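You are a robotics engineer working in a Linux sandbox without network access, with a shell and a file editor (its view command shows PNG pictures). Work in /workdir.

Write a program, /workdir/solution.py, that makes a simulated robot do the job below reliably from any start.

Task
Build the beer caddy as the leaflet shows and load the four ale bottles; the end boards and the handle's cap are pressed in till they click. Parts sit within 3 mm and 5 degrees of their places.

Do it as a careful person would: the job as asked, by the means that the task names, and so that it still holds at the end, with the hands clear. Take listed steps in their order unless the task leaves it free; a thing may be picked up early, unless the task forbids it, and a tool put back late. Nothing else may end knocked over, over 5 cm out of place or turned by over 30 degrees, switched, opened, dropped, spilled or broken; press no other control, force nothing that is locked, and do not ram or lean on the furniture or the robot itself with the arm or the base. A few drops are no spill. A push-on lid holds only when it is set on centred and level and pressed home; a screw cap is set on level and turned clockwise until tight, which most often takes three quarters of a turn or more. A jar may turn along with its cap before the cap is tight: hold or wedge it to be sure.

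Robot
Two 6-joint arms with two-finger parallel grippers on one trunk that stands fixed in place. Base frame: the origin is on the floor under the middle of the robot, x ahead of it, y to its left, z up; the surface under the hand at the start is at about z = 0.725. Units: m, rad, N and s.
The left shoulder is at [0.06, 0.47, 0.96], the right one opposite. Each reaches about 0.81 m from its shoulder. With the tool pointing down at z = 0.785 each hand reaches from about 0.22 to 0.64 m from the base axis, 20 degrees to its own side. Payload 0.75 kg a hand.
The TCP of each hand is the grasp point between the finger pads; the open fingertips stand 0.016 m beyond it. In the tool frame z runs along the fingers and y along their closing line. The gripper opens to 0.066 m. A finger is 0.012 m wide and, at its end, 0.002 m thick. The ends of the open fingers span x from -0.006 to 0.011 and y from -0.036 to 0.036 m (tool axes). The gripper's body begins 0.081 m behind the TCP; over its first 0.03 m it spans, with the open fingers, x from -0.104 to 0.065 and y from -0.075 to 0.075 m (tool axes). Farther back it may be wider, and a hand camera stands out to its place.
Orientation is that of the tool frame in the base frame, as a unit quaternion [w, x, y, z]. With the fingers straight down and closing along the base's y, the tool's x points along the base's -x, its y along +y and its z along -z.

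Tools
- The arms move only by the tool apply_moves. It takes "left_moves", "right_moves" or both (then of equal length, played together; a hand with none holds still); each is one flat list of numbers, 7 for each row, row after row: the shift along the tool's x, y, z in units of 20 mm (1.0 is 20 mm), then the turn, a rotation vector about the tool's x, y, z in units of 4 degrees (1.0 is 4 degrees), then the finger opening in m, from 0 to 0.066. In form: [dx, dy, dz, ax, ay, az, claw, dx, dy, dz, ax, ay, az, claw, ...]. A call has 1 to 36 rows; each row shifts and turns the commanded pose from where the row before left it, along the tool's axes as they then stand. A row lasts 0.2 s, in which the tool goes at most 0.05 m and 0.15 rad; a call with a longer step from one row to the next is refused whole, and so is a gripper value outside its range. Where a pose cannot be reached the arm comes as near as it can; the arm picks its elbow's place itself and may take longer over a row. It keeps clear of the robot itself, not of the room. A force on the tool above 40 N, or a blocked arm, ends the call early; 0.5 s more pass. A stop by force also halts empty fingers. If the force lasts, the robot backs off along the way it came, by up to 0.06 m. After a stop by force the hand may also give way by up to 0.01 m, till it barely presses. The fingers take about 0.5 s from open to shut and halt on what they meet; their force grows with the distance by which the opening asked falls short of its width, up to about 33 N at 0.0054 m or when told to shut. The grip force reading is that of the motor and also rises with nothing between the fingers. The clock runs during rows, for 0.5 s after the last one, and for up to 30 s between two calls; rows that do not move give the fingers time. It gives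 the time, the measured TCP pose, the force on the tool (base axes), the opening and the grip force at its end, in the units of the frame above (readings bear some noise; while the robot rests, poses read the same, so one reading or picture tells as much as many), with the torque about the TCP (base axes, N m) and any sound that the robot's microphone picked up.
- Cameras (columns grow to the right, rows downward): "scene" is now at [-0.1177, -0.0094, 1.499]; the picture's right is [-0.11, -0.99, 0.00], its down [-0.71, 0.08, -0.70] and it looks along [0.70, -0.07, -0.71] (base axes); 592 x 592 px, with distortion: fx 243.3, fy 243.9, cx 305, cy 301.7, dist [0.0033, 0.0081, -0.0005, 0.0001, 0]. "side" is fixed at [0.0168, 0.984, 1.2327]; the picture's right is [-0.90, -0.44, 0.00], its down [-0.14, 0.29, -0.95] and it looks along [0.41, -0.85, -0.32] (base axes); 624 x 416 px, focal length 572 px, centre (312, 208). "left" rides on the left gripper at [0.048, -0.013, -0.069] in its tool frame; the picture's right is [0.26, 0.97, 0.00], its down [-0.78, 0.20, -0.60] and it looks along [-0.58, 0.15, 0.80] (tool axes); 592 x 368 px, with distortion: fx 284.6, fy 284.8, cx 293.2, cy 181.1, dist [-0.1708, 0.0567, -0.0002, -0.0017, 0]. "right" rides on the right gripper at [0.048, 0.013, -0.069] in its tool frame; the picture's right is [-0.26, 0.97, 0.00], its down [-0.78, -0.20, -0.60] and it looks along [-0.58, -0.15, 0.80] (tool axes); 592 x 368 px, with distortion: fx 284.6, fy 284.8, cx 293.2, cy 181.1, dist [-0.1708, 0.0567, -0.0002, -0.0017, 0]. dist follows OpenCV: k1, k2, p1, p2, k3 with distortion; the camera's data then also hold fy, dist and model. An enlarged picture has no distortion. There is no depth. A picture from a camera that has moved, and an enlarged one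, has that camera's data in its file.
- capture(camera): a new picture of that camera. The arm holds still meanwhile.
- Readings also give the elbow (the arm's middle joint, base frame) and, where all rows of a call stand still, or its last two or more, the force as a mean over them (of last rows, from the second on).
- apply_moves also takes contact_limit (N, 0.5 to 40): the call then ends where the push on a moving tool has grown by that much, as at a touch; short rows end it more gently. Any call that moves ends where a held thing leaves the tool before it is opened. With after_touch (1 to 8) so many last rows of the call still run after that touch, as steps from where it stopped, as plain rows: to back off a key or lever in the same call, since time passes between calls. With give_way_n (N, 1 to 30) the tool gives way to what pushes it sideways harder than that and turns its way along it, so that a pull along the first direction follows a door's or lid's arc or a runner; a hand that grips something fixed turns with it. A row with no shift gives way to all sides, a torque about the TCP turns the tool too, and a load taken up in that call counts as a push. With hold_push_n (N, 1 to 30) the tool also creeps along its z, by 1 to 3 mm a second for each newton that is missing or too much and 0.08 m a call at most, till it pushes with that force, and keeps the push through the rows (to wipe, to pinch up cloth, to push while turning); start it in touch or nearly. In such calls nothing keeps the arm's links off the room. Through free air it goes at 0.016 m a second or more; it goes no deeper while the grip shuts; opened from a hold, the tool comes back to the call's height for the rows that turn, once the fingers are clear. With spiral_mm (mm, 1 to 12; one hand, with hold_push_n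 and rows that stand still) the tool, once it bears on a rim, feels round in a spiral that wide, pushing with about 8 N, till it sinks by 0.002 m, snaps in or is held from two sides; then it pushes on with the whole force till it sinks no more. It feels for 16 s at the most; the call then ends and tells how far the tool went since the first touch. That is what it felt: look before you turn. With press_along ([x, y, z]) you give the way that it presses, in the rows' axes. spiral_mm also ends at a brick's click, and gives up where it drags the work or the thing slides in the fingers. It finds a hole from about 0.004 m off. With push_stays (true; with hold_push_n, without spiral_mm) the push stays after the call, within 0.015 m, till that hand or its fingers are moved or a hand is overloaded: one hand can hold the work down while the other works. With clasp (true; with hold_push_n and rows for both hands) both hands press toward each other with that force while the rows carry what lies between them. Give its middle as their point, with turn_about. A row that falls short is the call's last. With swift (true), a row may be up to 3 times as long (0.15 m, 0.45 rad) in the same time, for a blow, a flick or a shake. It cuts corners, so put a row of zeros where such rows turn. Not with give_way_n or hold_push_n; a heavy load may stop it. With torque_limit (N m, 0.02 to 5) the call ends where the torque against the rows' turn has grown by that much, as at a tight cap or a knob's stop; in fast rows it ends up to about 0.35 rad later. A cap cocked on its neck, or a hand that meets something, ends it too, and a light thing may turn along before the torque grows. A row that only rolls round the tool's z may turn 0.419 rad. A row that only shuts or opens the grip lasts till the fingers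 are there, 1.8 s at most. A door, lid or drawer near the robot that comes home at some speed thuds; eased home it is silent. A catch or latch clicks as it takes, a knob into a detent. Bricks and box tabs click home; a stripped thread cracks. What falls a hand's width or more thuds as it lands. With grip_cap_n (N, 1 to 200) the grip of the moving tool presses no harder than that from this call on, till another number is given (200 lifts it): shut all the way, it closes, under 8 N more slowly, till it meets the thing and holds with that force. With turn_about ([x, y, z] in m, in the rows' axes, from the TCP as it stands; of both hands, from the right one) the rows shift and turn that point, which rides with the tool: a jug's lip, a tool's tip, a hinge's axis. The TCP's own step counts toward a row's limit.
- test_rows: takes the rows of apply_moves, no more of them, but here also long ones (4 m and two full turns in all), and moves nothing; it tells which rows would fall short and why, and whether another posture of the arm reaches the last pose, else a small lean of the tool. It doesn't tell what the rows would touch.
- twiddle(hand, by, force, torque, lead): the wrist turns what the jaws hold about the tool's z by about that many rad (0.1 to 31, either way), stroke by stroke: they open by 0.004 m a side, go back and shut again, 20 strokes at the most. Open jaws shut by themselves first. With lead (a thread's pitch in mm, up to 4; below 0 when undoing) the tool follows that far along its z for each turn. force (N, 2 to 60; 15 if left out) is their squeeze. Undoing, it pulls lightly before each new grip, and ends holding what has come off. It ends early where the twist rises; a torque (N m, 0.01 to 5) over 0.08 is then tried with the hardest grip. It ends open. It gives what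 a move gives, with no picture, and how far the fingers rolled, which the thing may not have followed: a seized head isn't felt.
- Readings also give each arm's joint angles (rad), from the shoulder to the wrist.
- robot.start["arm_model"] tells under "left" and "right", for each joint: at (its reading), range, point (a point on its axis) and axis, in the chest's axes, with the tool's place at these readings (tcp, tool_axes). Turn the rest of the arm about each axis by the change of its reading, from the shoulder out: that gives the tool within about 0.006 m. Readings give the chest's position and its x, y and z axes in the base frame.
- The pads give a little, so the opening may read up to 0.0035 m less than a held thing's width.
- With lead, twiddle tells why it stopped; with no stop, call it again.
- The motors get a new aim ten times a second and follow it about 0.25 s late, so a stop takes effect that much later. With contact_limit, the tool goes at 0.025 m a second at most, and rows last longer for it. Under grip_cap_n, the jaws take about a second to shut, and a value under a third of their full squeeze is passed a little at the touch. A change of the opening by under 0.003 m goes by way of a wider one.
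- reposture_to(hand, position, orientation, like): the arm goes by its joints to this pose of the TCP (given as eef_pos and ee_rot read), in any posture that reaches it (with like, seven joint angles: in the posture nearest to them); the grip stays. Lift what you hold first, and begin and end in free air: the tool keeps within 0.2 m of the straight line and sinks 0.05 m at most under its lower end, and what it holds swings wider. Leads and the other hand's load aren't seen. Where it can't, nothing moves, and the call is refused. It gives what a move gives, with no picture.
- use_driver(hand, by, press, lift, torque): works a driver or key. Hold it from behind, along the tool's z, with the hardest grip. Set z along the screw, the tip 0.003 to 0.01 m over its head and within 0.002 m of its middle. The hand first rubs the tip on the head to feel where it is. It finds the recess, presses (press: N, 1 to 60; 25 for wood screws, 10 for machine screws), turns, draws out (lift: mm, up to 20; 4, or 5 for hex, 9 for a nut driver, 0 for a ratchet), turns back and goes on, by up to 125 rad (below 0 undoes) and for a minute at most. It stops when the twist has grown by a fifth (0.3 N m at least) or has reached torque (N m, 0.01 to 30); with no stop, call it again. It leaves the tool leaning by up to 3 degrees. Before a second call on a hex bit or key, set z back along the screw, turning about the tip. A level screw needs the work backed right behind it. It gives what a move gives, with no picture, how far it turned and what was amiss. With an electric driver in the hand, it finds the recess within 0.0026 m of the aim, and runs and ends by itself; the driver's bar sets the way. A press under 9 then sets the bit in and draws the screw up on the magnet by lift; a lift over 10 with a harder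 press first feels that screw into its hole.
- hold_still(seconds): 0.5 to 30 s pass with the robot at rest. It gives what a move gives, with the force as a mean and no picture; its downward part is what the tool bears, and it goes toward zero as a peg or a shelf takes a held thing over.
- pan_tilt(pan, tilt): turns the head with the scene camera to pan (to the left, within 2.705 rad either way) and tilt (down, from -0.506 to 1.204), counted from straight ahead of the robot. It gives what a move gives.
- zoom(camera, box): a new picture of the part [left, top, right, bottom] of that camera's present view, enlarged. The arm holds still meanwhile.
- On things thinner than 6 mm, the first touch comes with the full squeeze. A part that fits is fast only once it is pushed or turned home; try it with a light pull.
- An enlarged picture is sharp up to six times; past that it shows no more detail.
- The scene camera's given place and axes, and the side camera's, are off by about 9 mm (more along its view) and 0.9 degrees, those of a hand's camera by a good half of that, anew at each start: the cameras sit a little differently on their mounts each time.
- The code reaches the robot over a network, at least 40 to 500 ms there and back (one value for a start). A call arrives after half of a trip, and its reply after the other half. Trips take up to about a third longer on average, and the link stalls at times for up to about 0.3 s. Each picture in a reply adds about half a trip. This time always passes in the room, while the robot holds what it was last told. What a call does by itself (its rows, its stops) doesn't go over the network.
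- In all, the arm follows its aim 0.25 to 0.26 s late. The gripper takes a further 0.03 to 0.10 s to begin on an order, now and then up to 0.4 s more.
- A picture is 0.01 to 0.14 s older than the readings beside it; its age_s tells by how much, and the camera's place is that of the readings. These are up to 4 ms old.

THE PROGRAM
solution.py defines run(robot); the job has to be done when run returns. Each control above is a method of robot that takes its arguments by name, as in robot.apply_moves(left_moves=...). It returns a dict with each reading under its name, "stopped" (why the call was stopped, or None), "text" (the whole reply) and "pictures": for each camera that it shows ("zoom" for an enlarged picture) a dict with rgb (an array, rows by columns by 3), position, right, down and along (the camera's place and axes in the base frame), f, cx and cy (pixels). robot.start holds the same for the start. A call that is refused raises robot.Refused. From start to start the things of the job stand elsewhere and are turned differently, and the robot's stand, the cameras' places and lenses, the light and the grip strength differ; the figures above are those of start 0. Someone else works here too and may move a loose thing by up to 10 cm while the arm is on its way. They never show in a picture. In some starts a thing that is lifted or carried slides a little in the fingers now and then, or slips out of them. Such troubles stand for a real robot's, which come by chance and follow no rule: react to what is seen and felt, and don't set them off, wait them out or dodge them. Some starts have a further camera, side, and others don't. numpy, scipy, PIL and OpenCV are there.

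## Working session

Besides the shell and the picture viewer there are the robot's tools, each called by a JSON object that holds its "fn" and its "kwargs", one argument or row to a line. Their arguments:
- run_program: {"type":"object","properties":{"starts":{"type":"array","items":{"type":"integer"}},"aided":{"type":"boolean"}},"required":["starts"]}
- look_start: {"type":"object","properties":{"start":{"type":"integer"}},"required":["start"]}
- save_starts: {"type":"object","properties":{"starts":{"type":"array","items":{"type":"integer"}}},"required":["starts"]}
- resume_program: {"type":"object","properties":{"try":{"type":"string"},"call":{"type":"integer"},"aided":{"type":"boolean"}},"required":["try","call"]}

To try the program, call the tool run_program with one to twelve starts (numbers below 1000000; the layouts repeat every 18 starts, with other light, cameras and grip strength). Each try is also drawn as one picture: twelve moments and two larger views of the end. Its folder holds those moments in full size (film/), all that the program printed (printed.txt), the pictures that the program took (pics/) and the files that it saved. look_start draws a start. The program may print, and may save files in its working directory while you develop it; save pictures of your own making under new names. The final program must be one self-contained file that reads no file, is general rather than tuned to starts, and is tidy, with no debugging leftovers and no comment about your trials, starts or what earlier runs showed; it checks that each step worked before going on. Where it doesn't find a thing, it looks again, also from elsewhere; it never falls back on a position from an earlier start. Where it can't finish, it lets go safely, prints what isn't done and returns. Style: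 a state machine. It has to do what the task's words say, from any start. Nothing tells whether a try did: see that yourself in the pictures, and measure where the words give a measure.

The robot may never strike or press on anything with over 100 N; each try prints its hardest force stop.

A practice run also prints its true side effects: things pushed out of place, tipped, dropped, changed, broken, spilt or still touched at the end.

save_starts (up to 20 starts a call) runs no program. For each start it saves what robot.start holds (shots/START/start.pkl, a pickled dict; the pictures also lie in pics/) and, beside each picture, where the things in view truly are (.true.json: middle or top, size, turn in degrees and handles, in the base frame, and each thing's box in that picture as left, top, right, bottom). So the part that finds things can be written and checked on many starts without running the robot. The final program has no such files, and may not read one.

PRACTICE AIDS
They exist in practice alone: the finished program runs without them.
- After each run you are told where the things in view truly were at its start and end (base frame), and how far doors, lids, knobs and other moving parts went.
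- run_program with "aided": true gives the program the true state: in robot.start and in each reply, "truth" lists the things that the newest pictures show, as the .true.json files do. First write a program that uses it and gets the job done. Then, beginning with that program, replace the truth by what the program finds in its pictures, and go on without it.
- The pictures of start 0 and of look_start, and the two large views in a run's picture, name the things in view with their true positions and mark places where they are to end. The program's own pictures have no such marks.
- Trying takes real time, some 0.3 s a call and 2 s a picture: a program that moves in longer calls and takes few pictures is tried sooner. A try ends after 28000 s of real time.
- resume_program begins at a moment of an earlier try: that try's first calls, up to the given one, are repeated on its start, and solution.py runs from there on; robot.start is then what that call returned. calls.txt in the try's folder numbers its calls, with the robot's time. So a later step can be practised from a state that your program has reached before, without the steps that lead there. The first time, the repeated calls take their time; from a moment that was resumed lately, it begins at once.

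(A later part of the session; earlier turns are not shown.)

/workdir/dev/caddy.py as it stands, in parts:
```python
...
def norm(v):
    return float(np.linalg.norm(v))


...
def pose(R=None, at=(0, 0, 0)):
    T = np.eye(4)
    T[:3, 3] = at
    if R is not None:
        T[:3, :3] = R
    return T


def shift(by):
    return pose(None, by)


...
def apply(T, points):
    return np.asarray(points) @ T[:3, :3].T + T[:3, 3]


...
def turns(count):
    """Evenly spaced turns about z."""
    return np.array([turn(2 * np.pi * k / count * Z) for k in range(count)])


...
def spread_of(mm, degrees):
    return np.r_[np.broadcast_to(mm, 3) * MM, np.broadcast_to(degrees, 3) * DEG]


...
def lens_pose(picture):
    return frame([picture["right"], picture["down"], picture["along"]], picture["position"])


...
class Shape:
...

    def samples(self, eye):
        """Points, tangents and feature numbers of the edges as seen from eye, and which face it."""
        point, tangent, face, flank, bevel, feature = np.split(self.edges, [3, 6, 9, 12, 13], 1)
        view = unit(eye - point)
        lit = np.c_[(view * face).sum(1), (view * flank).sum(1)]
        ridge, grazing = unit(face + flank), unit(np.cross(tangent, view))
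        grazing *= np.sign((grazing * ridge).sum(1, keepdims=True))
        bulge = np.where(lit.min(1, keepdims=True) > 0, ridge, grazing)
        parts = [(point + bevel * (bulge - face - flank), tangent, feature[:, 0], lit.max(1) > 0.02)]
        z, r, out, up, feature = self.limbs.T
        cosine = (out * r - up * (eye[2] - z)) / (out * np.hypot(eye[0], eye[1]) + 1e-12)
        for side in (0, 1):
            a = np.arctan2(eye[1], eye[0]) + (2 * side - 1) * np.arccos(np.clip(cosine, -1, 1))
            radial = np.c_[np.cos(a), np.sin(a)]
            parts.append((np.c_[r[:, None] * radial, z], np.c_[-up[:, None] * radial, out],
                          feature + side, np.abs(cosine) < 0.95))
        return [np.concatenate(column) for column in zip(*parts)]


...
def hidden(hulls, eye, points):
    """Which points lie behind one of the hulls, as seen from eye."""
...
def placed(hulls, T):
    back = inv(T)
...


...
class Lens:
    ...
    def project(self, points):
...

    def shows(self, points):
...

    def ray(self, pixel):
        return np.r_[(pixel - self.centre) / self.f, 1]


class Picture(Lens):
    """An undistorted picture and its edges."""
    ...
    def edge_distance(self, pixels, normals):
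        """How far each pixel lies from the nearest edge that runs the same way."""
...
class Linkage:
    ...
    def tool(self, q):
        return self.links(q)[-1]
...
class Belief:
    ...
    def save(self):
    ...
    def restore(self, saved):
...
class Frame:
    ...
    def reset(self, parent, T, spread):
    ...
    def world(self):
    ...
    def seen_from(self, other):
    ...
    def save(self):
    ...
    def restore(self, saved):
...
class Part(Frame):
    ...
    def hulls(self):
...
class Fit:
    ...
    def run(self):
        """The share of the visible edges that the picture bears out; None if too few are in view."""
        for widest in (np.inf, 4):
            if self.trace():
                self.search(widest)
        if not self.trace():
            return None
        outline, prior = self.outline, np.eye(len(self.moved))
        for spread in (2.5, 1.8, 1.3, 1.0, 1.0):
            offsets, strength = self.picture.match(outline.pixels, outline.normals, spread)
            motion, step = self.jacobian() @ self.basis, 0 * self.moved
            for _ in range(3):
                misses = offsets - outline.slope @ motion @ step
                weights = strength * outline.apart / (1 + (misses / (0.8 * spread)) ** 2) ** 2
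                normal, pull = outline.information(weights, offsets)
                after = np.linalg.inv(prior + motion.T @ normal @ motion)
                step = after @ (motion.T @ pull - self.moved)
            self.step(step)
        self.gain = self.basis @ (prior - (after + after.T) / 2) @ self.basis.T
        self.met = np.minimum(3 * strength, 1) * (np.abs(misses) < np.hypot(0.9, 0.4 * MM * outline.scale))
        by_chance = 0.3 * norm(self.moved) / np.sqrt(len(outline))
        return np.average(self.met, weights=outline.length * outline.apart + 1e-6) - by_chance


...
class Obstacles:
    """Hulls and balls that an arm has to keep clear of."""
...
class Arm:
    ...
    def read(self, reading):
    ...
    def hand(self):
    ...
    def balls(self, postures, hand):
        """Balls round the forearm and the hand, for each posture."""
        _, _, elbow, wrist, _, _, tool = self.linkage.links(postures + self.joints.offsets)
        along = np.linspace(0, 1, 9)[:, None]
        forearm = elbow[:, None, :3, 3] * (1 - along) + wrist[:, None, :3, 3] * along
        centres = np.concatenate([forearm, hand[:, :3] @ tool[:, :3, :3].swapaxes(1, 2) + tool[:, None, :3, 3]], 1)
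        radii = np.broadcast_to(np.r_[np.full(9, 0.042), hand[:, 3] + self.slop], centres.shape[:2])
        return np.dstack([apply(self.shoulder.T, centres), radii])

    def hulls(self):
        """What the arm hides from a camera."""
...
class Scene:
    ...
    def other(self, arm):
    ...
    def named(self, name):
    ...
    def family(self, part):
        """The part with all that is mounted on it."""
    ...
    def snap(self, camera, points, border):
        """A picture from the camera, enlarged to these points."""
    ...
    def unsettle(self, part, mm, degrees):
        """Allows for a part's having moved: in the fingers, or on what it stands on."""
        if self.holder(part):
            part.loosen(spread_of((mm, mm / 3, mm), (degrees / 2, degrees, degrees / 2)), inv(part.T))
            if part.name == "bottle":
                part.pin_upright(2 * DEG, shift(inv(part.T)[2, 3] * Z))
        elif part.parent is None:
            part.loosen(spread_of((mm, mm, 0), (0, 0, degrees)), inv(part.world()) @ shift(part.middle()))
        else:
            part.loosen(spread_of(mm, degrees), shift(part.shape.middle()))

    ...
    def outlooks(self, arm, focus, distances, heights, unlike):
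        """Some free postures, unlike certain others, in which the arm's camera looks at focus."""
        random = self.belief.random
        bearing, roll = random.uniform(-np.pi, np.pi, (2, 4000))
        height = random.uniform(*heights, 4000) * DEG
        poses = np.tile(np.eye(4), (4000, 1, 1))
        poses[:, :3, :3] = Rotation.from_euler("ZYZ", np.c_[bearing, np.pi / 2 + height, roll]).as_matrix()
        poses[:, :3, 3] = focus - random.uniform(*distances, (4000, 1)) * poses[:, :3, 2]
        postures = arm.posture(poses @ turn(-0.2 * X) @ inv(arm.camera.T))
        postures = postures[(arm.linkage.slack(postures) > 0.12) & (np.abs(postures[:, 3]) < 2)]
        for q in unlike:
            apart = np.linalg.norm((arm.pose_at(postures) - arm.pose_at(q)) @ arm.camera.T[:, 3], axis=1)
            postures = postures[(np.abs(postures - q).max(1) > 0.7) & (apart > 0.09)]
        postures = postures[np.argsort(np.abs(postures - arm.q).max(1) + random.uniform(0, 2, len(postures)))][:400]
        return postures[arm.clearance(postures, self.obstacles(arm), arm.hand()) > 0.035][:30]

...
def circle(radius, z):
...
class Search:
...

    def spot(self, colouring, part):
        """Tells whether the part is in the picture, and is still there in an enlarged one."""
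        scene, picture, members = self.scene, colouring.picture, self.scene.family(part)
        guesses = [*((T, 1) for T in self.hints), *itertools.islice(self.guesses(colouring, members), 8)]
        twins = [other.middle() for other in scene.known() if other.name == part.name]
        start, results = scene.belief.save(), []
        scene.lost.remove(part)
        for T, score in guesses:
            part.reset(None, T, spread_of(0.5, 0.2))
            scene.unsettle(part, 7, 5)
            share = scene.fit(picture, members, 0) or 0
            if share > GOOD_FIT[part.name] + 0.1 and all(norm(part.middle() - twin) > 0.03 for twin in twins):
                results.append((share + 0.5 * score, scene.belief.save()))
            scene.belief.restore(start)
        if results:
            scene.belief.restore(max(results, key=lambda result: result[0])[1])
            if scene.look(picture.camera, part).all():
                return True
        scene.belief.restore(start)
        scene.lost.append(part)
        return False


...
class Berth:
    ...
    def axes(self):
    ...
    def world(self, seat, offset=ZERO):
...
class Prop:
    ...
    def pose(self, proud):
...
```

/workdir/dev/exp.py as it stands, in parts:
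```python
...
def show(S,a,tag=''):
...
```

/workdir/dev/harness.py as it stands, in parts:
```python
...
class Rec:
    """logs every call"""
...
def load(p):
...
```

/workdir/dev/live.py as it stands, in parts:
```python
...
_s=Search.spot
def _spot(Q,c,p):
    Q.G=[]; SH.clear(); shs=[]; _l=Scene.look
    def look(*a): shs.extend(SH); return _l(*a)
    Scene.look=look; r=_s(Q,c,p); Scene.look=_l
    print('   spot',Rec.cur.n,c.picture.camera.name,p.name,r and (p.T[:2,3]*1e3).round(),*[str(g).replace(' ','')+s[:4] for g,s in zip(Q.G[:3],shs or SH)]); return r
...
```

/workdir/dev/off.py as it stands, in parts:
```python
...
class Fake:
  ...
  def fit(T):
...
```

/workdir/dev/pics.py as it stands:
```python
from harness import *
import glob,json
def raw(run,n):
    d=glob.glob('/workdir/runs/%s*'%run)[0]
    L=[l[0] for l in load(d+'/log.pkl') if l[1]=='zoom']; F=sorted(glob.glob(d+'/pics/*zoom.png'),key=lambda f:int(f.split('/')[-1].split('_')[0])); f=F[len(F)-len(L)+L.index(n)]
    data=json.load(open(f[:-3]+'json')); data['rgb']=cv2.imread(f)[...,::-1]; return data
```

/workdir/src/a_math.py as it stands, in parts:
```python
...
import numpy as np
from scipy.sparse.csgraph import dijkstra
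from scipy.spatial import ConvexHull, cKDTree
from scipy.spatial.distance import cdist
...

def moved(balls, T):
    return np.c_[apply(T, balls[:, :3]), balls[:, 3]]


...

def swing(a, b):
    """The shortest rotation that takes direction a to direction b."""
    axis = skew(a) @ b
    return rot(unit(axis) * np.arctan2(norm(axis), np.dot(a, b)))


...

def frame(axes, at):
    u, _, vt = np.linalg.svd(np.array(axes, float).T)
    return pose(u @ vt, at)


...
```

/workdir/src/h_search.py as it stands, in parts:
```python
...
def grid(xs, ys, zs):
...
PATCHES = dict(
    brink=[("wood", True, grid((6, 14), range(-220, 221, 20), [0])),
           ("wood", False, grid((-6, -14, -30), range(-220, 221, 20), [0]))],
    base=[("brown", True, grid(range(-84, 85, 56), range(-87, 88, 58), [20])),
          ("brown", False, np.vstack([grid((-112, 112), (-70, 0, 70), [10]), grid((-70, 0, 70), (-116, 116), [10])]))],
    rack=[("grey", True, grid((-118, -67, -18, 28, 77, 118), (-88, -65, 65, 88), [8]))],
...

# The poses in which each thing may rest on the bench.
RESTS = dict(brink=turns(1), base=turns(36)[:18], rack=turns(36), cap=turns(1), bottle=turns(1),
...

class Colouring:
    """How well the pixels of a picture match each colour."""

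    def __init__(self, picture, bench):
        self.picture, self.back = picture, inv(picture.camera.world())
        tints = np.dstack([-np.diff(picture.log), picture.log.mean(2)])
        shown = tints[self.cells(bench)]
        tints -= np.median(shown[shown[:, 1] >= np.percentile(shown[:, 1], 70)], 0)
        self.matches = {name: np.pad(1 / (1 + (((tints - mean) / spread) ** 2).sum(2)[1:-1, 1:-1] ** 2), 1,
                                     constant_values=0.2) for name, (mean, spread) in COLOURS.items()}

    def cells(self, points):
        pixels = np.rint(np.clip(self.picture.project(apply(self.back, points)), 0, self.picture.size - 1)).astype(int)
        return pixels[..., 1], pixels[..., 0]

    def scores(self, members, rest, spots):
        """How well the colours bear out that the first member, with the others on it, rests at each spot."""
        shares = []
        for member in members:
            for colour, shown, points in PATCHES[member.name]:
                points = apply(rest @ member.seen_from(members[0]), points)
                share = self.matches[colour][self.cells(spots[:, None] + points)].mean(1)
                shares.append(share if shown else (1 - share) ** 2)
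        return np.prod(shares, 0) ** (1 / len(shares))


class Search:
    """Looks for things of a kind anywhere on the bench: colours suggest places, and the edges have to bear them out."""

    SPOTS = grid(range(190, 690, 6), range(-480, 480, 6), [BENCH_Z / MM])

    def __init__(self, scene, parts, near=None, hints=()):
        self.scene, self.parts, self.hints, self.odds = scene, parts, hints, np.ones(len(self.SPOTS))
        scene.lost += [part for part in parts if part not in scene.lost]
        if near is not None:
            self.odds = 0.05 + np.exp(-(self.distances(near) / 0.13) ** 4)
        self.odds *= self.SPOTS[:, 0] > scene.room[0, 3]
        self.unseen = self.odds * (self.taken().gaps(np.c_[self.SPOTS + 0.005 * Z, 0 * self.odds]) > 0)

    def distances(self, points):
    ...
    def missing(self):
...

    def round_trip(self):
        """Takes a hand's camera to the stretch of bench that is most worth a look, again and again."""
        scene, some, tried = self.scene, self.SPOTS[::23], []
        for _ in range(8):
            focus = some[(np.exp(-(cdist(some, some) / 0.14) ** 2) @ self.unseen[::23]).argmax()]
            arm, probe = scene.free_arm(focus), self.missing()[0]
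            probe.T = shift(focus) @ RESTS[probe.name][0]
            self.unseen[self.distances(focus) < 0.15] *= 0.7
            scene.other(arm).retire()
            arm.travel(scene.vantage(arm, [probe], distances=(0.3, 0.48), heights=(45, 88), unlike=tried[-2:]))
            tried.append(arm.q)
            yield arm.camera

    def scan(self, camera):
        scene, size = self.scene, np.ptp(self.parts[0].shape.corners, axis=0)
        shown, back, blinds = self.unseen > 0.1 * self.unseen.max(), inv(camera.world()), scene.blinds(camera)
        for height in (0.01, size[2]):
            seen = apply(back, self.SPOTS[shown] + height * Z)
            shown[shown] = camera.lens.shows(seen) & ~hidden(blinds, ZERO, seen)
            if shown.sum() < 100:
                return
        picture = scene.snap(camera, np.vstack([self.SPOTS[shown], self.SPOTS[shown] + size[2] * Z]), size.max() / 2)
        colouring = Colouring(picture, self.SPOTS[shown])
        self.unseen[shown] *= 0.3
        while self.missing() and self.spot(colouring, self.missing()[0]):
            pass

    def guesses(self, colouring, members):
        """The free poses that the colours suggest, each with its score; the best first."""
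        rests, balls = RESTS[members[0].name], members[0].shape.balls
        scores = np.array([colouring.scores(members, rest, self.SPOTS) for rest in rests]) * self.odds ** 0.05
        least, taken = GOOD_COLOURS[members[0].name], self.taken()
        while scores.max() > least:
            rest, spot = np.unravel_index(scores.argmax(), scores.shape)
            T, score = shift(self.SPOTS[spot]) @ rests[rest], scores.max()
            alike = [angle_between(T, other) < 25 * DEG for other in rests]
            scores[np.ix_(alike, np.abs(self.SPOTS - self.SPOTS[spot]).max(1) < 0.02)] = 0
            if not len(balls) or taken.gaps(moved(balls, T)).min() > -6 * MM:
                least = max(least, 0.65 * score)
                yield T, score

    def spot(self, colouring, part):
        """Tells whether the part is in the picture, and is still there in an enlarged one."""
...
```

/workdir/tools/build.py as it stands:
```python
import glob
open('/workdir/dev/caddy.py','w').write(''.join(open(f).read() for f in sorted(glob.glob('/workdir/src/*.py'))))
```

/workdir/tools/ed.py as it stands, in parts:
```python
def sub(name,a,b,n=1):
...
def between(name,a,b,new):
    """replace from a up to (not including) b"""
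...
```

```bash
cd /workdir/dev; cat > /tmp/a.py <<'E'
import sys; sys.path.insert(0,'/workdir/dev')
from harness import *
L=load('/workdir/runs/041_start83/log.pkl')
for n,name,k,r in L:
    if 244<=n<=251:
        t=[(x['centre'],x['yaw'],x['tilt']) for x in r.get('truth') or [] if 'slat' in x['name']]
        print(n,name,len(k.get('left_moves',[]))//7,r.get('time_s'),r.get('left_eef_pos'),r.get('left_gripper_width'),t)
        if n==248: print(np.reshape(k['left_moves'],(-1,7)).round(1)[:,:6].tolist())
E
python3 /tmp/a.py; cd /workdir; grep -l "left the tool" runs/*/log.txt | grep -v 043; ls runs | wc -l
```

```text
244 apply_moves 14 508.0 [0.4756, 0.2869, 0.7706] 0.0259 [([0.484, 0.053, 0.807], -89.0, 0), ([0.475, 0.297, 0.753], -87.0, 0)]
245 apply_moves 5 509.9 [0.4754, 0.2865, 0.7707] 0.007 [([0.484, 0.053, 0.807], -89.0, 0), ([0.476, 0.297, 0.753], -87.0, 0)]
246 apply_moves 13 513.2 [0.4754, 0.2881, 0.8127] 0.007 [([0.484, 0.053, 0.807], -89.0, 0), ([0.476, 0.299, 0.795], -87.0, 0)]
247 zoom 0 None None None [([0.484, 0.053, 0.807], -89.0, 0), ([0.475, 0.299, 0.795], -87.0, 0)]
248 apply_moves 35 517.4 [0.4334, 0.1841, 1.005] 0.0 [([0.484, 0.053, 0.807], -89.0, 0), ([0.476, 0.286, 0.753], -87.0, 0)]
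[[0.0, 0.1, -0.4, 0.0, 0.0, 0.0], [0.1, 0.2, -0.8, 0.0, 0.1, 0.1], [0.1, 0.3, -1.2, 0.0, 0.1, 0.1], [0.2, 0.2, -1.2, 0.0, 0.1, 0.1], [0.2, 0.1, -1.2, 0.1, 0.1, 0.1], [0.2, 0.0, -0.8, 0.0, 0.1, 0.0], [0.1, 0.0, -0.4, 0.0, 0.0, 0.0], [-0.4, -0.1, -0.2, -0.0, 0.0, -0.1], [-0.7, -0.2, -0.4, -0.0, 0.0, -0.2], [-1.1, -0.4, -0.6, -0.0, 0.0, -0.4], [-1.0, -0.5, -0.7, -0.0, 0.0, -0.4], [-1.0, -0.6, -0.7, -0.0, 0.0, -0.4], [-0.9, -0.7, -0.7, -0.0, 0.0, -0.4], [-0.8, -0.8, -0.7, -0.0, 0.0, -0.4], [-0.7, -0.8, -0.7, -0.0, 0.0, -0.4], [-0.6, -0.9, -0.7, -0.0, 0.0, -0.4], [-0.5, -1.0, -0.7, -0.0, 0.0, -0.4], [-0.4, -1.0, -0.7, -0.0, 0.0, -0.4], [-0.3, -1.1, -0.7, -0.0, -0.0, -0.4], [-0.2, -1.1, -0.7, -0.0, -0.0, -0.4], [-0.1, -1.1, -0.7, -0.0, -0.0, -0.4], [0.0, -0.7, -0.5, -0.0, -0.0, -0.3], [0.0, -0.4, -0.2, -0.0, -0.0, -0.1], [-0.2, 0.0, 0.4, 0.0, -0.1, 0.3], [-0.4, 0.0, 0.8, 0.1, -0.1, 0.5], [-0.5, 0.1, 1.3, 0.1, -0.2, 0.8], [-0.4, 0.1, 1.3, 0.1, -0.2, 0.7], [-0.3, 0.1, 1.3, 0.1, -0.2, 0.7], [-0.2, 0.1, 1.3, 0.1, -0.2, 0.7], [-0.1, 0.1, 1.3, 0.1, -0.2, 0.7], [0.0, 0.1, 1.3, 0.1, -0.2, 0.6], [0.1, 0.0, 0.8, 0.0, -0.1, 0.4], [0.1, 0.0, 0.4, 0.0, -0.1, 0.2], [0.0, -0.0, 0.0, 0.0, -0.0, 0.0], [0.0, 0.0, 0.0, 0.0, -0.0, -0.0]]
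249 apply_moves 5 519.0 [0.4334, 0.1848, 1.005] 0.0259 [([0.484, 0.053, 0.807], -89.0, 0), ([0.476, 0.286, 0.753], -87.0, 0)]
250 apply_moves 10 521.7 [0.4326, 0.1842, 1.0522] 0.0259 [([0.484, 0.053, 0.807], -89.0, 0), ([0.476, 0.286, 0.753], -87.0, 0)]
251 apply_moves 10 524.4 [0.4028, 0.236, 1.1246] 0.0259 [([0.484, 0.053, 0.807], -89.0, 0), ([0.476, 0.286, 0.753], -87.0, 0)]
runs/040_start44/log.txt
runs/040_start56/log.txt
runs/041_start83/log.txt
81
```

```bash
cd /workdir; for r in 040_start44 040_start56; do echo == $r; grep -v "^      see" runs/$r/log.txt | grep -B7 -A3 -m1 "left the tool" | cut -c1-200; done
```

```text
== 040_start44
CHOOSE call 52 t 94 cpu 13 None 
LOCATE call 52 t 94 cpu 13 the base 
PLAN call 54 t 98 cpu 14 the base 
GRASP call 54 t 98 cpu 14 the base r[ 0  0 30] z[ 0.1  0.1 -1. ][ 0.7  0.8  1.3 -0.   0.8 -0.2]
  grip right 64 0 -> 44.9
PLAN call 66 t 124 cpu 15 the base 
CARRY call 66 t 124 cpu 15 the base 
   !! call 67 t 126.1 stopped in row 4 (right hand): the held thing left the tool; the commanded pose is now the measured one {'stopped in row 4 (right hand)': 'the held thing left the tool; the comma
CARRY: stopped in row 4 (right hand): the held thing left the tool; the commanded pose is now the measured one
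RECOVER call 67 t 126 cpu 15 the base 
  grip right 68 0.062 -> 61.7
== 040_start56
CHOOSE call 51 t 108 cpu 11 None 
LOCATE call 51 t 108 cpu 11 the base 
PLAN call 53 t 112 cpu 11 the base 
GRASP call 53 t 112 cpu 11 the base r[-4 -4 29] z[ 0.3  0.4 -0.9][ 0.7  0.9  1.3  0.2  0.4 -0.2]
  grip right 59 0 -> 45.6
PLAN call 61 t 135 cpu 12 the base 
CARRY call 61 t 135 cpu 12 the base 
   !! call 62 t 137.8 stopped in row 6 (right hand): the held thing left the tool; the commanded pose is now the measured one {'stopped in row 6 (right hand)': 'the held thing left the tool; the comma
CARRY: stopped in row 6 (right hand): the held thing left the tool; the commanded pose is now the measured one
RECOVER call 62 t 138 cpu 12 the base 
  grip right 63 0.062 -> 61.9
```

```bash
cd /workdir/dev; cat > /tmp/a.py <<'E'
import sys; sys.path.insert(0,'/workdir/dev')
from harness import *
import pics
C=[(75,99),(75,141),(77,125),(77,144),(81,70),(81,114),(81,157),(84,163),(84,184)]
ims=[]
for s,n in C:
    d=pics.raw('043_start%d'%s,n); im=d['rgb'][...,::-1]; print(im.shape,d['f'],end=' '); ims.append(cv2.resize(im,(520,340)))
cv2.imwrite('/tmp/m.png',np.vstack([np.hstack(ims[i:i+3]) for i in (0,3,6)]))
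E
python3 /tmp/a.py
```

```text
(373, 592, 3) 326.8 (373, 592, 3) 300.2 (373, 592, 3) 339.1 (373, 592, 3) 337.7 (373, 592, 3) 320.9 (373, 592, 3) 339.9 (373, 592, 3) 301.8 (373, 592, 3) 330.8 (373, 592, 3) 305.4 
```

View /tmp/m.png

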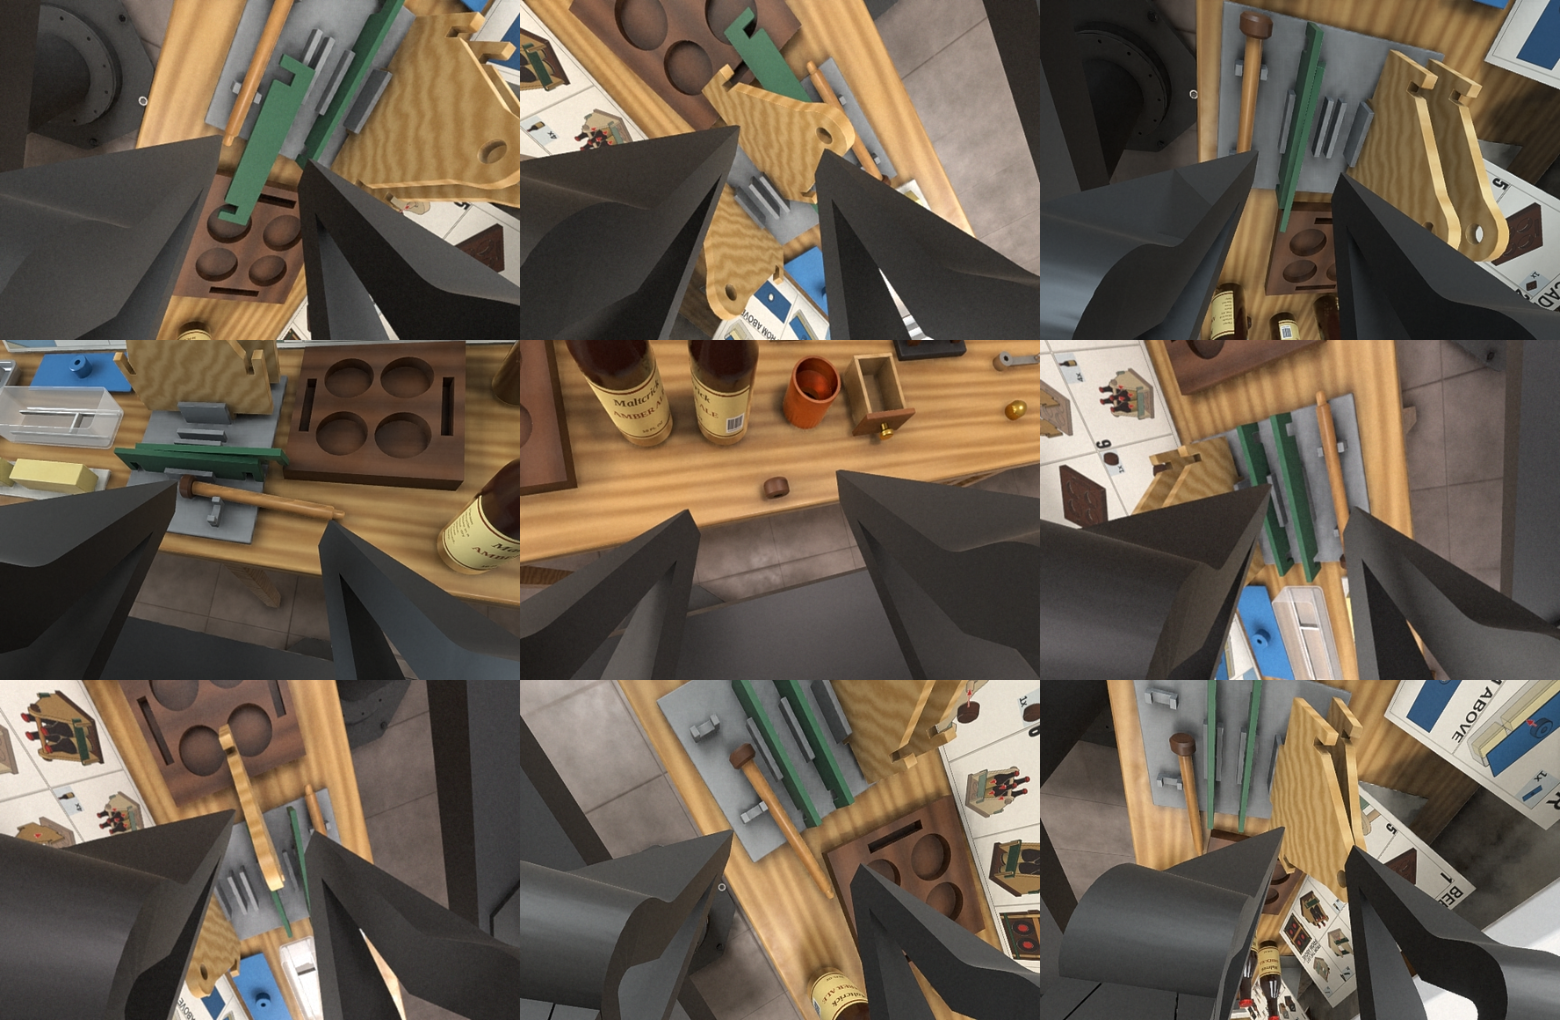

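```bash
cd /workdir/tools; cp -r ../src /tmp/src_0920; cat > /tmp/e.py <<'E'
from ed import *
sub('a','''def moved(balls, T):''','''def apply_each(poses, points):
    return points @ poses[:, :3, :3].swapaxes(1, 2) + poses[:, None, :3, 3]


def poses_of(rotations, places):
    poses = np.tile(np.eye(4), (len(places), 1, 1))
    poses[:, :3, :3], poses[:, :3, 3] = rotations, places
    return poses


def moved(balls, T):''')
sub('a','from scipy.sparse.csgraph import dijkstra\n','')
between('a','def swing(a, b):','def frame(axes','')
sub('c','''
    def ray(self, pixel):
        return np.r_[(pixel - self.centre) / self.f, 1]
''','')
sub('b','def samples(self, eye):','def samples(self, eye, stride=1):')
sub('b','np.split(self.edges, [3','np.split(self.edges[::stride], [3')
sub('b','feature = self.limbs.T','feature = self.limbs[::stride].T')
sub('f','hand[:, :3] @ tool[:, :3, :3].swapaxes(1, 2) + tool[:, None, :3, 3]','apply_each(tool, hand[:, :3])')
sub('g','''        poses = np.tile(np.eye(4), (4000, 1, 1))
        poses[:, :3, :3] = Rotation.from_euler("ZYZ", np.c_[bearing, np.pi / 2 + height, roll]).as_matrix()
        poses[:, :3, 3] = focus - random.uniform(*distances, (4000, 1)) * poses[:, :3, 2]
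''','''        axes = Rotation.from_euler("ZYZ", np.c_[bearing, np.pi / 2 + height, roll]).as_matrix()
        poses = poses_of(axes, focus - random.uniform(*distances, (4000, 1)) * axes[:, :, 2])
''')
sub('g','elif part.parent is None:','elif part.parent is None and part.name in RESTS:')
E
cat ed.py; PYTHONPATH=. python3 /tmp/e.py; grep -n "wrap(\|swing(" ../src/*.py; grep -n -B3 -A3 "def frame" ../src/a_math.py
```

```text
def sub(name,a,b,n=1):
    import glob; path=name if '/' in name else glob.glob('/workdir/src/%s*'%name)[0]
    s=open(path).read(); assert a in s,(path,a); open(path,'w').write(s.replace(a,b,n))
def between(name,a,b,new):
    """replace from a up to (not including) b"""
    import glob; path=name if '/' in name else glob.glob('/workdir/src/%s*'%name)[0]
    s=open(path).read(); i=s.index(a); j=s.index(b,i+1) if b else len(s); open(path,'w').write(s[:i]+new+s[j:])
import atexit,os; atexit.register(lambda:os.system('python3 /workdir/tools/build.py'))
135-    return norm(rotvec(A[:3, :3].T @ B[:3, :3]))
136-
137-
138:def frame(axes, at):
139-    u, _, vt = np.linalg.svd(np.array(axes, float).T)
140-    return pose(u @ vt, at)
141-
```

```bash
cd /workdir/tools; cat > /tmp/e.py <<'E'
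from ed import *
between('h','# The poses in which each thing may rest','class Colouring','''# The poses in which things stand on the bench, and the axes about which the others tip when they fall.
RESTS = dict(brink=turns(1), base=turns(36)[:18], rack=turns(36), cap=turns(1), bottle=turns(1))
TIPPING = dict(board=X, slat=Y, handle=Z)


''')
between('h','    def scores(self, members, rest','class Search','''    def scores(self, members, poses):
        """How well the colours bear out that the first member, with the others on it, has each pose."""
        shares = []
        for member in members:
            for colour, shown, points in PATCHES[member.name]:
                points = apply_each(poses, apply(member.seen_from(members[0]), points))
                share = self.matches[colour][self.cells(points)].mean(1)
                shares.append(share if shown else (1 - share) ** 2)
        return np.prod(shares, 0) ** (1 / len(shares))

    def edge_scores(self, shape, poses, within):
        """How well the picture's edges follow the shape's in each of some poses that are turned alike."""
        picture, seen = self.picture, self.back @ poses
        eye = inv(seen[0])[:3, 3]
        points, tangents, _, facing = shape.samples(eye, 3 + len(shape.edges) // 110)
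        pixels, ahead = (picture.project(apply_each(seen, (points + step * tangents)[facing])) for step in (0, MM))
        misses = picture.edge_distance(pixels, (ahead - pixels)[..., ::-1] * [-1, 1]) * norm(eye) / picture.f
        inside = (np.abs(pixels - picture.size / 2) < picture.size / 2).all(2)
        return np.where(inside, np.maximum(1 - misses / within, 0), 0.2).mean(1)


''')
sub('h','''    SPOTS = grid(range(190, 690, 6), range(-480, 480, 6), [BENCH_Z / MM])
''','''    SPOTS = grid(range(190, 690, 6), range(-480, 480, 6), [BENCH_Z / MM])
    OVERLOOKED, TALLEST = 0.3, 0.21
''')
sub('h','''        scene.lost += [part for part in parts if part not in scene.lost]
''','''        self.near, self.views = near, []
        scene.lost += [part for part in parts if part not in scene.lost]
''')
sub('h','''            probe.T = shift(focus) @ RESTS[probe.name][0]
''','''            probe.T, arm.claw = self.sample_at(focus), OPEN
''')
sub('h','''    def round_trip(self):''','''    def sample_at(self, spot):
        return shift(spot)

    def round_trip(self):''')
between('h','    def scan(self, camera)','        least, taken = GOOD_COL','''    def scan(self, camera):
        scene, size = self.scene, np.ptp(self.parts[0].shape.corners, axis=0)
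        shown, back, blinds = self.unseen > 0.1 * self.unseen.max(), inv(camera.world()), scene.blinds(camera)
        layers = self.SPOTS + 0.01 * Z, self.SPOTS + min(size[2], self.TALLEST) * Z
        for layer in layers:
            seen = apply(back, layer[shown])
            shown[shown] = camera.lens.shows(seen) & ~hidden(blinds, ZERO, seen)
            if shown.sum() < 100:
                return
        picture = scene.snap(camera, np.vstack([layer[shown] for layer in layers]), size.max() / 2)
        self.views.append(Colouring(picture, self.SPOTS[shown]))
        self.unseen[shown] *= self.OVERLOOKED
        while self.missing() and self.spot(self.views[-1], self.missing()[0]):
            pass

    def guesses(self, colouring, members):
        """The free poses that the colours suggest, each with its score; the best first."""
        rests, balls = RESTS[members[0].name], members[0].shape.balls
        scores = np.array([colouring.scores(members, poses_of(rest[:3, :3], self.SPOTS)) for rest in rests])
        scores *= self.odds ** 0.05
''')
s=open('/workdir/src/h_search.py').read().rstrip()+'''


class Salvage(Search):
    """Looks for a part that may lie or lean anyhow: scattered guesses climb toward what the last pictures show."""

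    OVERLOOKED, TALLEST = 0.8, 0.05

    def sample_at(self, spot):
        return pose(self.hints[-1][:3, :3], spot + 0.04 * Z) @ shift(-self.parts[0].shape.middle())

    def scattered(self, part):
        """Poses about the way that the part has come, all turned in one random way."""
        random, middle = self.scene.belief.random, part.shape.middle()
        R = (rot(random.normal(size=3) * (4, 4, random.choice((6, 20, 80))) * DEG)
             @ self.hints[random.choice((0, -1))][:3, :3] @ rot(random.uniform(-100, 100) * DEG * TIPPING[part.name]))
        places = random.choice(self.near, 150) + random.normal(size=(150, 3)) * random.choice((0.02, 0.04, 0.09), (150, 1))
        places[:, 2] = BENCH_Z - ((part.shape.corners - middle) @ R[2]).min() + random.exponential(0.025, 150)
        return poses_of(R, places - R @ middle)

    def varied(self, part, T, by):
        random, middle = self.scene.belief.random, part.shape.middle()
        steps = random.normal(size=(100, 6)) * (random.uniform(size=(100, 6)) < 0.6) * np.linspace(0, by, 100)[:, None]
        return T @ poses_of(Rotation.from_rotvec(steps[:, 3:] * (10 + 15 * TIPPING[part.name])).as_matrix(),
                            middle + steps[:, :3]) @ shift(-middle)

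    def best(self, part, poses, within):
        """The best of the poses and its score; one that runs through the bench or a twin doesn't count for much."""
        scores = np.mean([view.edge_scores(part.shape, poses, within) + CW * view.scores([part], poses)
                          for view in self.views[-3:]], 0)
        centres = apply_each(poses, part.shape.balls[:, :3])
        twins = [hull for other in self.scene.named(part.name) if other is not part for hull in other.hulls()]
        gaps = Obstacles(twins + placed(ROOM.hulls[:1], self.scene.room)).gaps(np.dstack([centres, 0 * centres[..., 0]]))
        scores -= 0.5 * (gaps < MM).mean(1)
        return poses[scores.argmax()], scores.max()

    def guesses(self, colouring, members):
        part = members[0]
        swarm = [self.best(part, self.scattered(part), 0.014) for _ in range(200)]
        for within in np.geomspace(0.014, 0.003, 10):
            swarm.sort(key=lambda guess: -guess[1])
            swarm = [self.best(part, self.varied(part, T, within), within) for T, _ in swarm[:int(0.67 * len(swarm)) + 1]]
        return sorted(swarm, key=lambda guess: -guess[1])[:3]


'''
open('/workdir/src/h_search.py','w').write(s.replace('class Salvage','CW=.4\nclass Salvage'))
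E
PYTHONPATH=. python3 /tmp/e.py
cat > /workdir/dev/salv.py <<'E'
"""offline: 6-DoF search on the drop pictures"""
from live import *
import pics
caddy.CW=float(os.environ.get('CW',.4))
class R: n=0
ims=[]
for s in map(int,sys.argv[1:]):
    run='043_start%d'%s; d='/workdir/runs/'+run; txt=open(d+'/log.txt').read()
    for m in re.finditer(r'LANDED (\w+) (\[.*?\]) (\S+) (\S+) .*?saved state at call (\d+).*?PIC (\d+).*?PIC (\d+).*?PIC (\d+)',txt,re.S):
        name,c,yaw,tilt,n0,*ns=m.groups(); c=np.array(eval(c))
        if name not in TIPPING: continue
        Rec.cur=R; J=pickle.load(open(d+'/state_%s.pkl'%n0,'rb')); S=J.scene; T=J.transfer; part=T.part
        for p in S.parts: p.shape=SHAPES[p.name]
        hints=[part.world(),T.origin]; way=np.linspace(*(apply(H,part.shape.middle()) for H in hints),5)
        Q=Salvage(S,[part],way,hints); line='%d %-6s tilt %s:'%(s,name,tilt); t0=time.process_time()
        for n in map(int,ns):
            data=pics.raw(run,n); arm=getattr(S,[l[2]['camera'] for l in load(d+'/log.pkl') if l[0]==n][0]); arm.read(lens_pose(data)@inv(arm.mount)); pic=Picture(data,arm.camera); R.n=n
            seen=apply(inv(arm.camera.world()),Q.SPOTS); shown=pic.shows(seen)&~hidden(S.blinds(arm.camera),ZERO,seen)&(Q.unseen>.1)
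            Q.views.append(Colouring(pic,Q.SPOTS[shown]))
            G=Q.guesses(Q.views[-1],[part]); P,sc=G[0]; st=S.belief.save(); S.lost.remove(part); part.reset(None,P,spread_of(.5,.2)); S.unsettle(part,7,5); sh=S.fit(pic,[part],0) or 0
            line+='  e%3.0f t%3.0f s%.2f > e%3.0f sh%.2f |'%(norm(apply(P,part.shape.middle())-c)*1e3,np.arccos(P[2,2])/DEG,sc,norm(part.middle()-c)*1e3,sh); S.lost.append(part); S.belief.restore(st)
        print(line,'%.0fs'%(time.process_time()-t0),flush=True)
E
mkdir -p /tmp/w1 /tmp/w2; (cd /tmp/w1; python3 /workdir/dev/salv.py 75 77 > o 2>&1) & (cd /tmp/w2; python3 /workdir/dev/salv.py 81 84 > o 2>&1); wait; cat /tmp/w1/o /tmp/w2/o
```

```text
75 slat   tilt 90:  e  5 t 66 s0.88 > e  5 sh0.88 |  e  4 t 90 s0.85 > e  4 sh0.86 |  e  3 t 93 s0.87 > e  3 sh0.96 | 5s
75 handle tilt 90:  e  9 t 81 s1.18 > e  5 sh0.93 |  e  4 t 89 s1.01 > e  9 sh0.93 |  e  4 t 89 s0.96 > e  6 sh0.96 | 5s
75 board  tilt 37:  e 28 t 14 s1.02 > e 32 sh0.57 |  e  3 t 36 s0.87 > e  3 sh0.95 |  e  3 t 37 s0.82 > e  4 sh0.92 | 6s
77 slat   tilt 19:  e 47 t 16 s1.01 > e 43 sh0.83 |  e 36 t 14 s0.88 > e 31 sh0.88 |  e 34 t 23 s0.91 > e 34 sh0.75 | 5s
77 handle tilt 94:  e  3 t 96 s0.91 > e  4 sh0.67 |  e  3 t 96 s0.86 > e  2 sh0.74 |  e  3 t 95 s0.87 > e  5 sh0.73 | 6s
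77 board  tilt 0:  e108 t 14 s0.88 > e113 sh0.45 |  e  4 t  1 s0.70 > e  3 sh0.89 |  e  2 t  1 s0.75 > e  3 sh0.94 | 6s
81 slat   tilt 0:  e 34 t113 s1.02 > e 31 sh0.69 |  e  4 t  1 s0.88 > e  2 sh0.88 |  e  2 t  1 s0.93 > e 11 sh0.95 | 5s
81 handle tilt 90:  e  4 t 86 s1.14 > e  3 sh0.95 |  e  3 t 90 s0.87 > e  4 sh0.98 |  e  3 t 90 s0.77 > e  4 sh0.95 | 5s
81 board  tilt 13:  e 95 t 14 s0.96 > e 92 sh0.68 |  e 78 t 35 s0.69 > e 78 sh0.62 |  e  4 t 11 s0.65 > e  6 sh0.84 | 6s
84 slat   tilt 0:  e 22 t 26 s1.02 > e 31 sh0.96 |  e 11 t 10 s0.98 > e 19 sh0.95 |  e 12 t 10 s0.94 > e 14 sh0.96 | 5s
84 handle tilt 94:  e 16 t 87 s1.16 > e 16 sh0.89 |  e 18 t 96 s0.82 > e 16 sh0.79 |  e 15 t 94 s0.77 > e 14 sh0.99 | 5s
84 board  tilt 17:  e 41 t  7 s0.99 > e 42 sh0.61 |  e 14 t 17 s0.82 > e 13 sh0.82 |  e 14 t 17 s0.85 > e 14 sh0.93 | 6s
```

```bash
cd /workdir/tools; cat > /tmp/e.py <<'E'
from ed import *
sub('h','points, tangents, _, facing = shape.samples(eye, 3 + len(shape.edges) // 110)','points, tangents, features, facing = shape.samples(eye, 3 + len(shape.edges) // 300)')
sub('h','''        return np.where(inside, np.maximum(1 - misses / within, 0), 0.2).mean(1)
''','''        weights = (features[facing] == features[facing, None]).sum(1) ** -0.5
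        return np.where(inside, np.maximum(1 - misses / within, 0), 0.2) @ weights / weights.sum()
''')
between('h','    def spot(self, colouring','        twins = [other','''    def likeliest(self, members):
        return [*((T, 1) for T in self.hints), *itertools.islice(self.guesses(self.views[-1], members), 8)]

    def spot(self, part):
        """Tells whether the part is in the last picture, and is still there in an enlarged one."""
        scene, picture, members = self.scene, self.views[-1].picture, self.scene.family(part)
        guesses = self.likeliest(members)
''')
sub('h','self.spot(self.views[-1], self.missing()[0])','self.spot(self.missing()[0])')
sub('h','scene.unsettle(part, 7, 5)','scene.unsettle(part, *self.ROUGHNESS)')
sub('h','OVERLOOKED, TALLEST = 0.3, 0.21','OVERLOOKED, TALLEST, ROUGHNESS = 0.3, 0.21, (7, 5)')
sub('h','OVERLOOKED, TALLEST = 0.8, 0.05','OVERLOOKED, TALLEST, ROUGHNESS = 0.8, 0.05, (3, 3)')
sub('h','''    def guesses(self, colouring, members):
        part = members[0]
        swarm = [self.best(part, self.scattered(part), 0.014) for _ in range(200)]
''','''    def likeliest(self, members):
        part = members[0]
        if len(self.views) < 3:
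            return []
        swarm = [(T, 2) for T in self.hints] + [self.best(part, self.scattered(part), 0.014) for _ in range(250)]
''')
sub('/workdir/dev/salv.py',"            G=Q.guesses(Q.views[-1],[part]);","        for _ in range(3):\n            G=Q.likeliest([part]);")
sub('/workdir/dev/salv.py',"S.unsettle(part,7,5)","S.unsettle(part,3,3)")
sub('/workdir/dev/live.py',"def _spot(Q,c,p):\n    Q.G=[];","def _spot(Q,p):\n    c=Q.views[-1]; Q.G=[];")
sub('/workdir/dev/live.py',"_s(Q,c,p)","_s(Q,p)")
E
PYTHONPATH=. python3 /tmp/e.py
(cd /tmp/w1; python3 /workdir/dev/salv.py 75 77 > o 2>&1) & (cd /tmp/w2; python3 /workdir/dev/salv.py 81 84 > o 2>&1); wait; cat /tmp/w1/o /tmp/w2/o
```

```text
75 slat   tilt 90:  e  3 t 90 s0.84 > e  3 sh0.94 |  e  3 t 90 s0.84 > e  3 sh0.94 |  e  4 t 87 s0.84 > e  3 sh0.92 | 10s
75 handle tilt 90:  e  5 t 90 s0.91 > e  5 sh0.96 |  e  5 t 90 s0.90 > e  5 sh0.96 |  e  5 t 89 s0.90 > e  5 sh0.96 | 11s
75 board  tilt 37:  e  3 t 37 s0.82 > e  3 sh0.91 |  e  3 t 37 s0.82 > e  3 sh0.91 |  e  3 t 36 s0.82 > e  3 sh0.91 | 13s
77 slat   tilt 19:  e 35 t 23 s0.83 > e 32 sh0.69 |  e 34 t 25 s0.81 > e 32 sh0.65 |  e 35 t 24 s0.83 > e 32 sh0.77 | 10s
77 handle tilt 94:  e  2 t 96 s0.87 > e  4 sh0.70 |  e  2 t 95 s0.84 > e  5 sh0.71 |  e  2 t 95 s0.86 > e  5 sh0.71 | 10s
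77 board  tilt 0:  e  1 t  0 s0.71 > e  3 sh0.94 |  e  1 t  1 s0.70 > e  3 sh0.93 |  e  2 t  0 s0.70 > e  3 sh0.94 | 12s
81 slat   tilt 0:  e  2 t  2 s0.84 > e  2 sh0.94 |  e  2 t  1 s0.84 > e  3 sh0.96 |  e  2 t  1 s0.84 > e  3 sh0.96 | 10s
81 handle tilt 90:  e  3 t 89 s0.71 > e  3 sh0.94 |  e  3 t 90 s0.71 > e  3 sh0.95 |  e  3 t 90 s0.71 > e  4 sh0.95 | 10s
81 board  tilt 13:  e  2 t 14 s0.73 > e  5 sh0.81 |  e  3 t 13 s0.69 > e  4 sh0.83 |  e  4 t 13 s0.60 > e  5 sh0.83 | 13s
84 slat   tilt 0:  e 16 t 25 s0.86 > e 21 sh0.95 |  e 17 t 26 s0.87 > e 22 sh0.95 |  e 16 t 25 s0.87 > e 21 sh0.94 | 10s
84 handle tilt 94:  e142 t 89 s0.69 > e140 sh0.51 |  e145 t 87 s0.72 > e142 sh0.44 |  e145 t 87 s0.73 > e141 sh0.44 | 11s
84 board  tilt 17:  e 14 t 16 s0.82 > e 14 sh0.94 |  e 15 t 16 s0.79 > e 15 sh0.93 |  e 14 t 16 s0.81 > e 14 sh0.94 | 13s
```

```bash
cd /workdir/tools; cat > /tmp/e.py <<'E'
from ed import *
sub('/workdir/dev/salv.py',"        if name not in TIPPING: continue","        if name not in TIPPING or os.environ.get('ONLY') and '%d%s'%(s,name) not in os.environ['ONLY']: continue")
sub('/workdir/dev/salv.py',"        print(line,","""        row=[]
        for v in Q.views:
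            im=cv2.resize(v.picture.rgb[...,::-1],None,fx=2,fy=2); p,_,_,f=part.shape.samples(inv(v.back@P)[:3,3])
            for q in v.picture.project(apply(v.back@P,p[f])): cv2.circle(im,tuple(np.int32(np.clip(q*2+1,-1e4,1e4))),1,(0,0,255),-1)
            row.append(cv2.getRectSubPix(im,(520,360),tuple(2*v.picture.project(apply(v.back,c)))))
        ims.append(np.hstack(row)); cv2.imwrite('/tmp/m.png',np.vstack(ims))
        print(line,((apply(P,part.shape.middle())-c)*1e3).round(),""")
E
PYTHONPATH=. python3 /tmp/e.py; cd /tmp/w1; ONLY="77slat 84slat 84handle" python3 /workdir/dev/salv.py 77 84
```

```text
77 slat   tilt 19:  e 35 t 23 s0.83 > e 32 sh0.69 |  e 34 t 25 s0.81 > e 32 sh0.65 |  e 35 t 24 s0.83 > e 32 sh0.77 | [-13.  31.  -6.] 9s
84 slat   tilt 0:  e 16 t 25 s0.86 > e 21 sh0.95 |  e 17 t 26 s0.87 > e 22 sh0.95 |  e 16 t 25 s0.87 > e 21 sh0.94 | [16.  0. -1.] 9s
84 handle tilt 94:  e142 t 89 s0.69 > e140 sh0.51 |  e145 t 87 s0.72 > e142 sh0.44 |  e145 t 87 s0.73 > e141 sh0.44 | [  33. -141.   -1.] 11s
```

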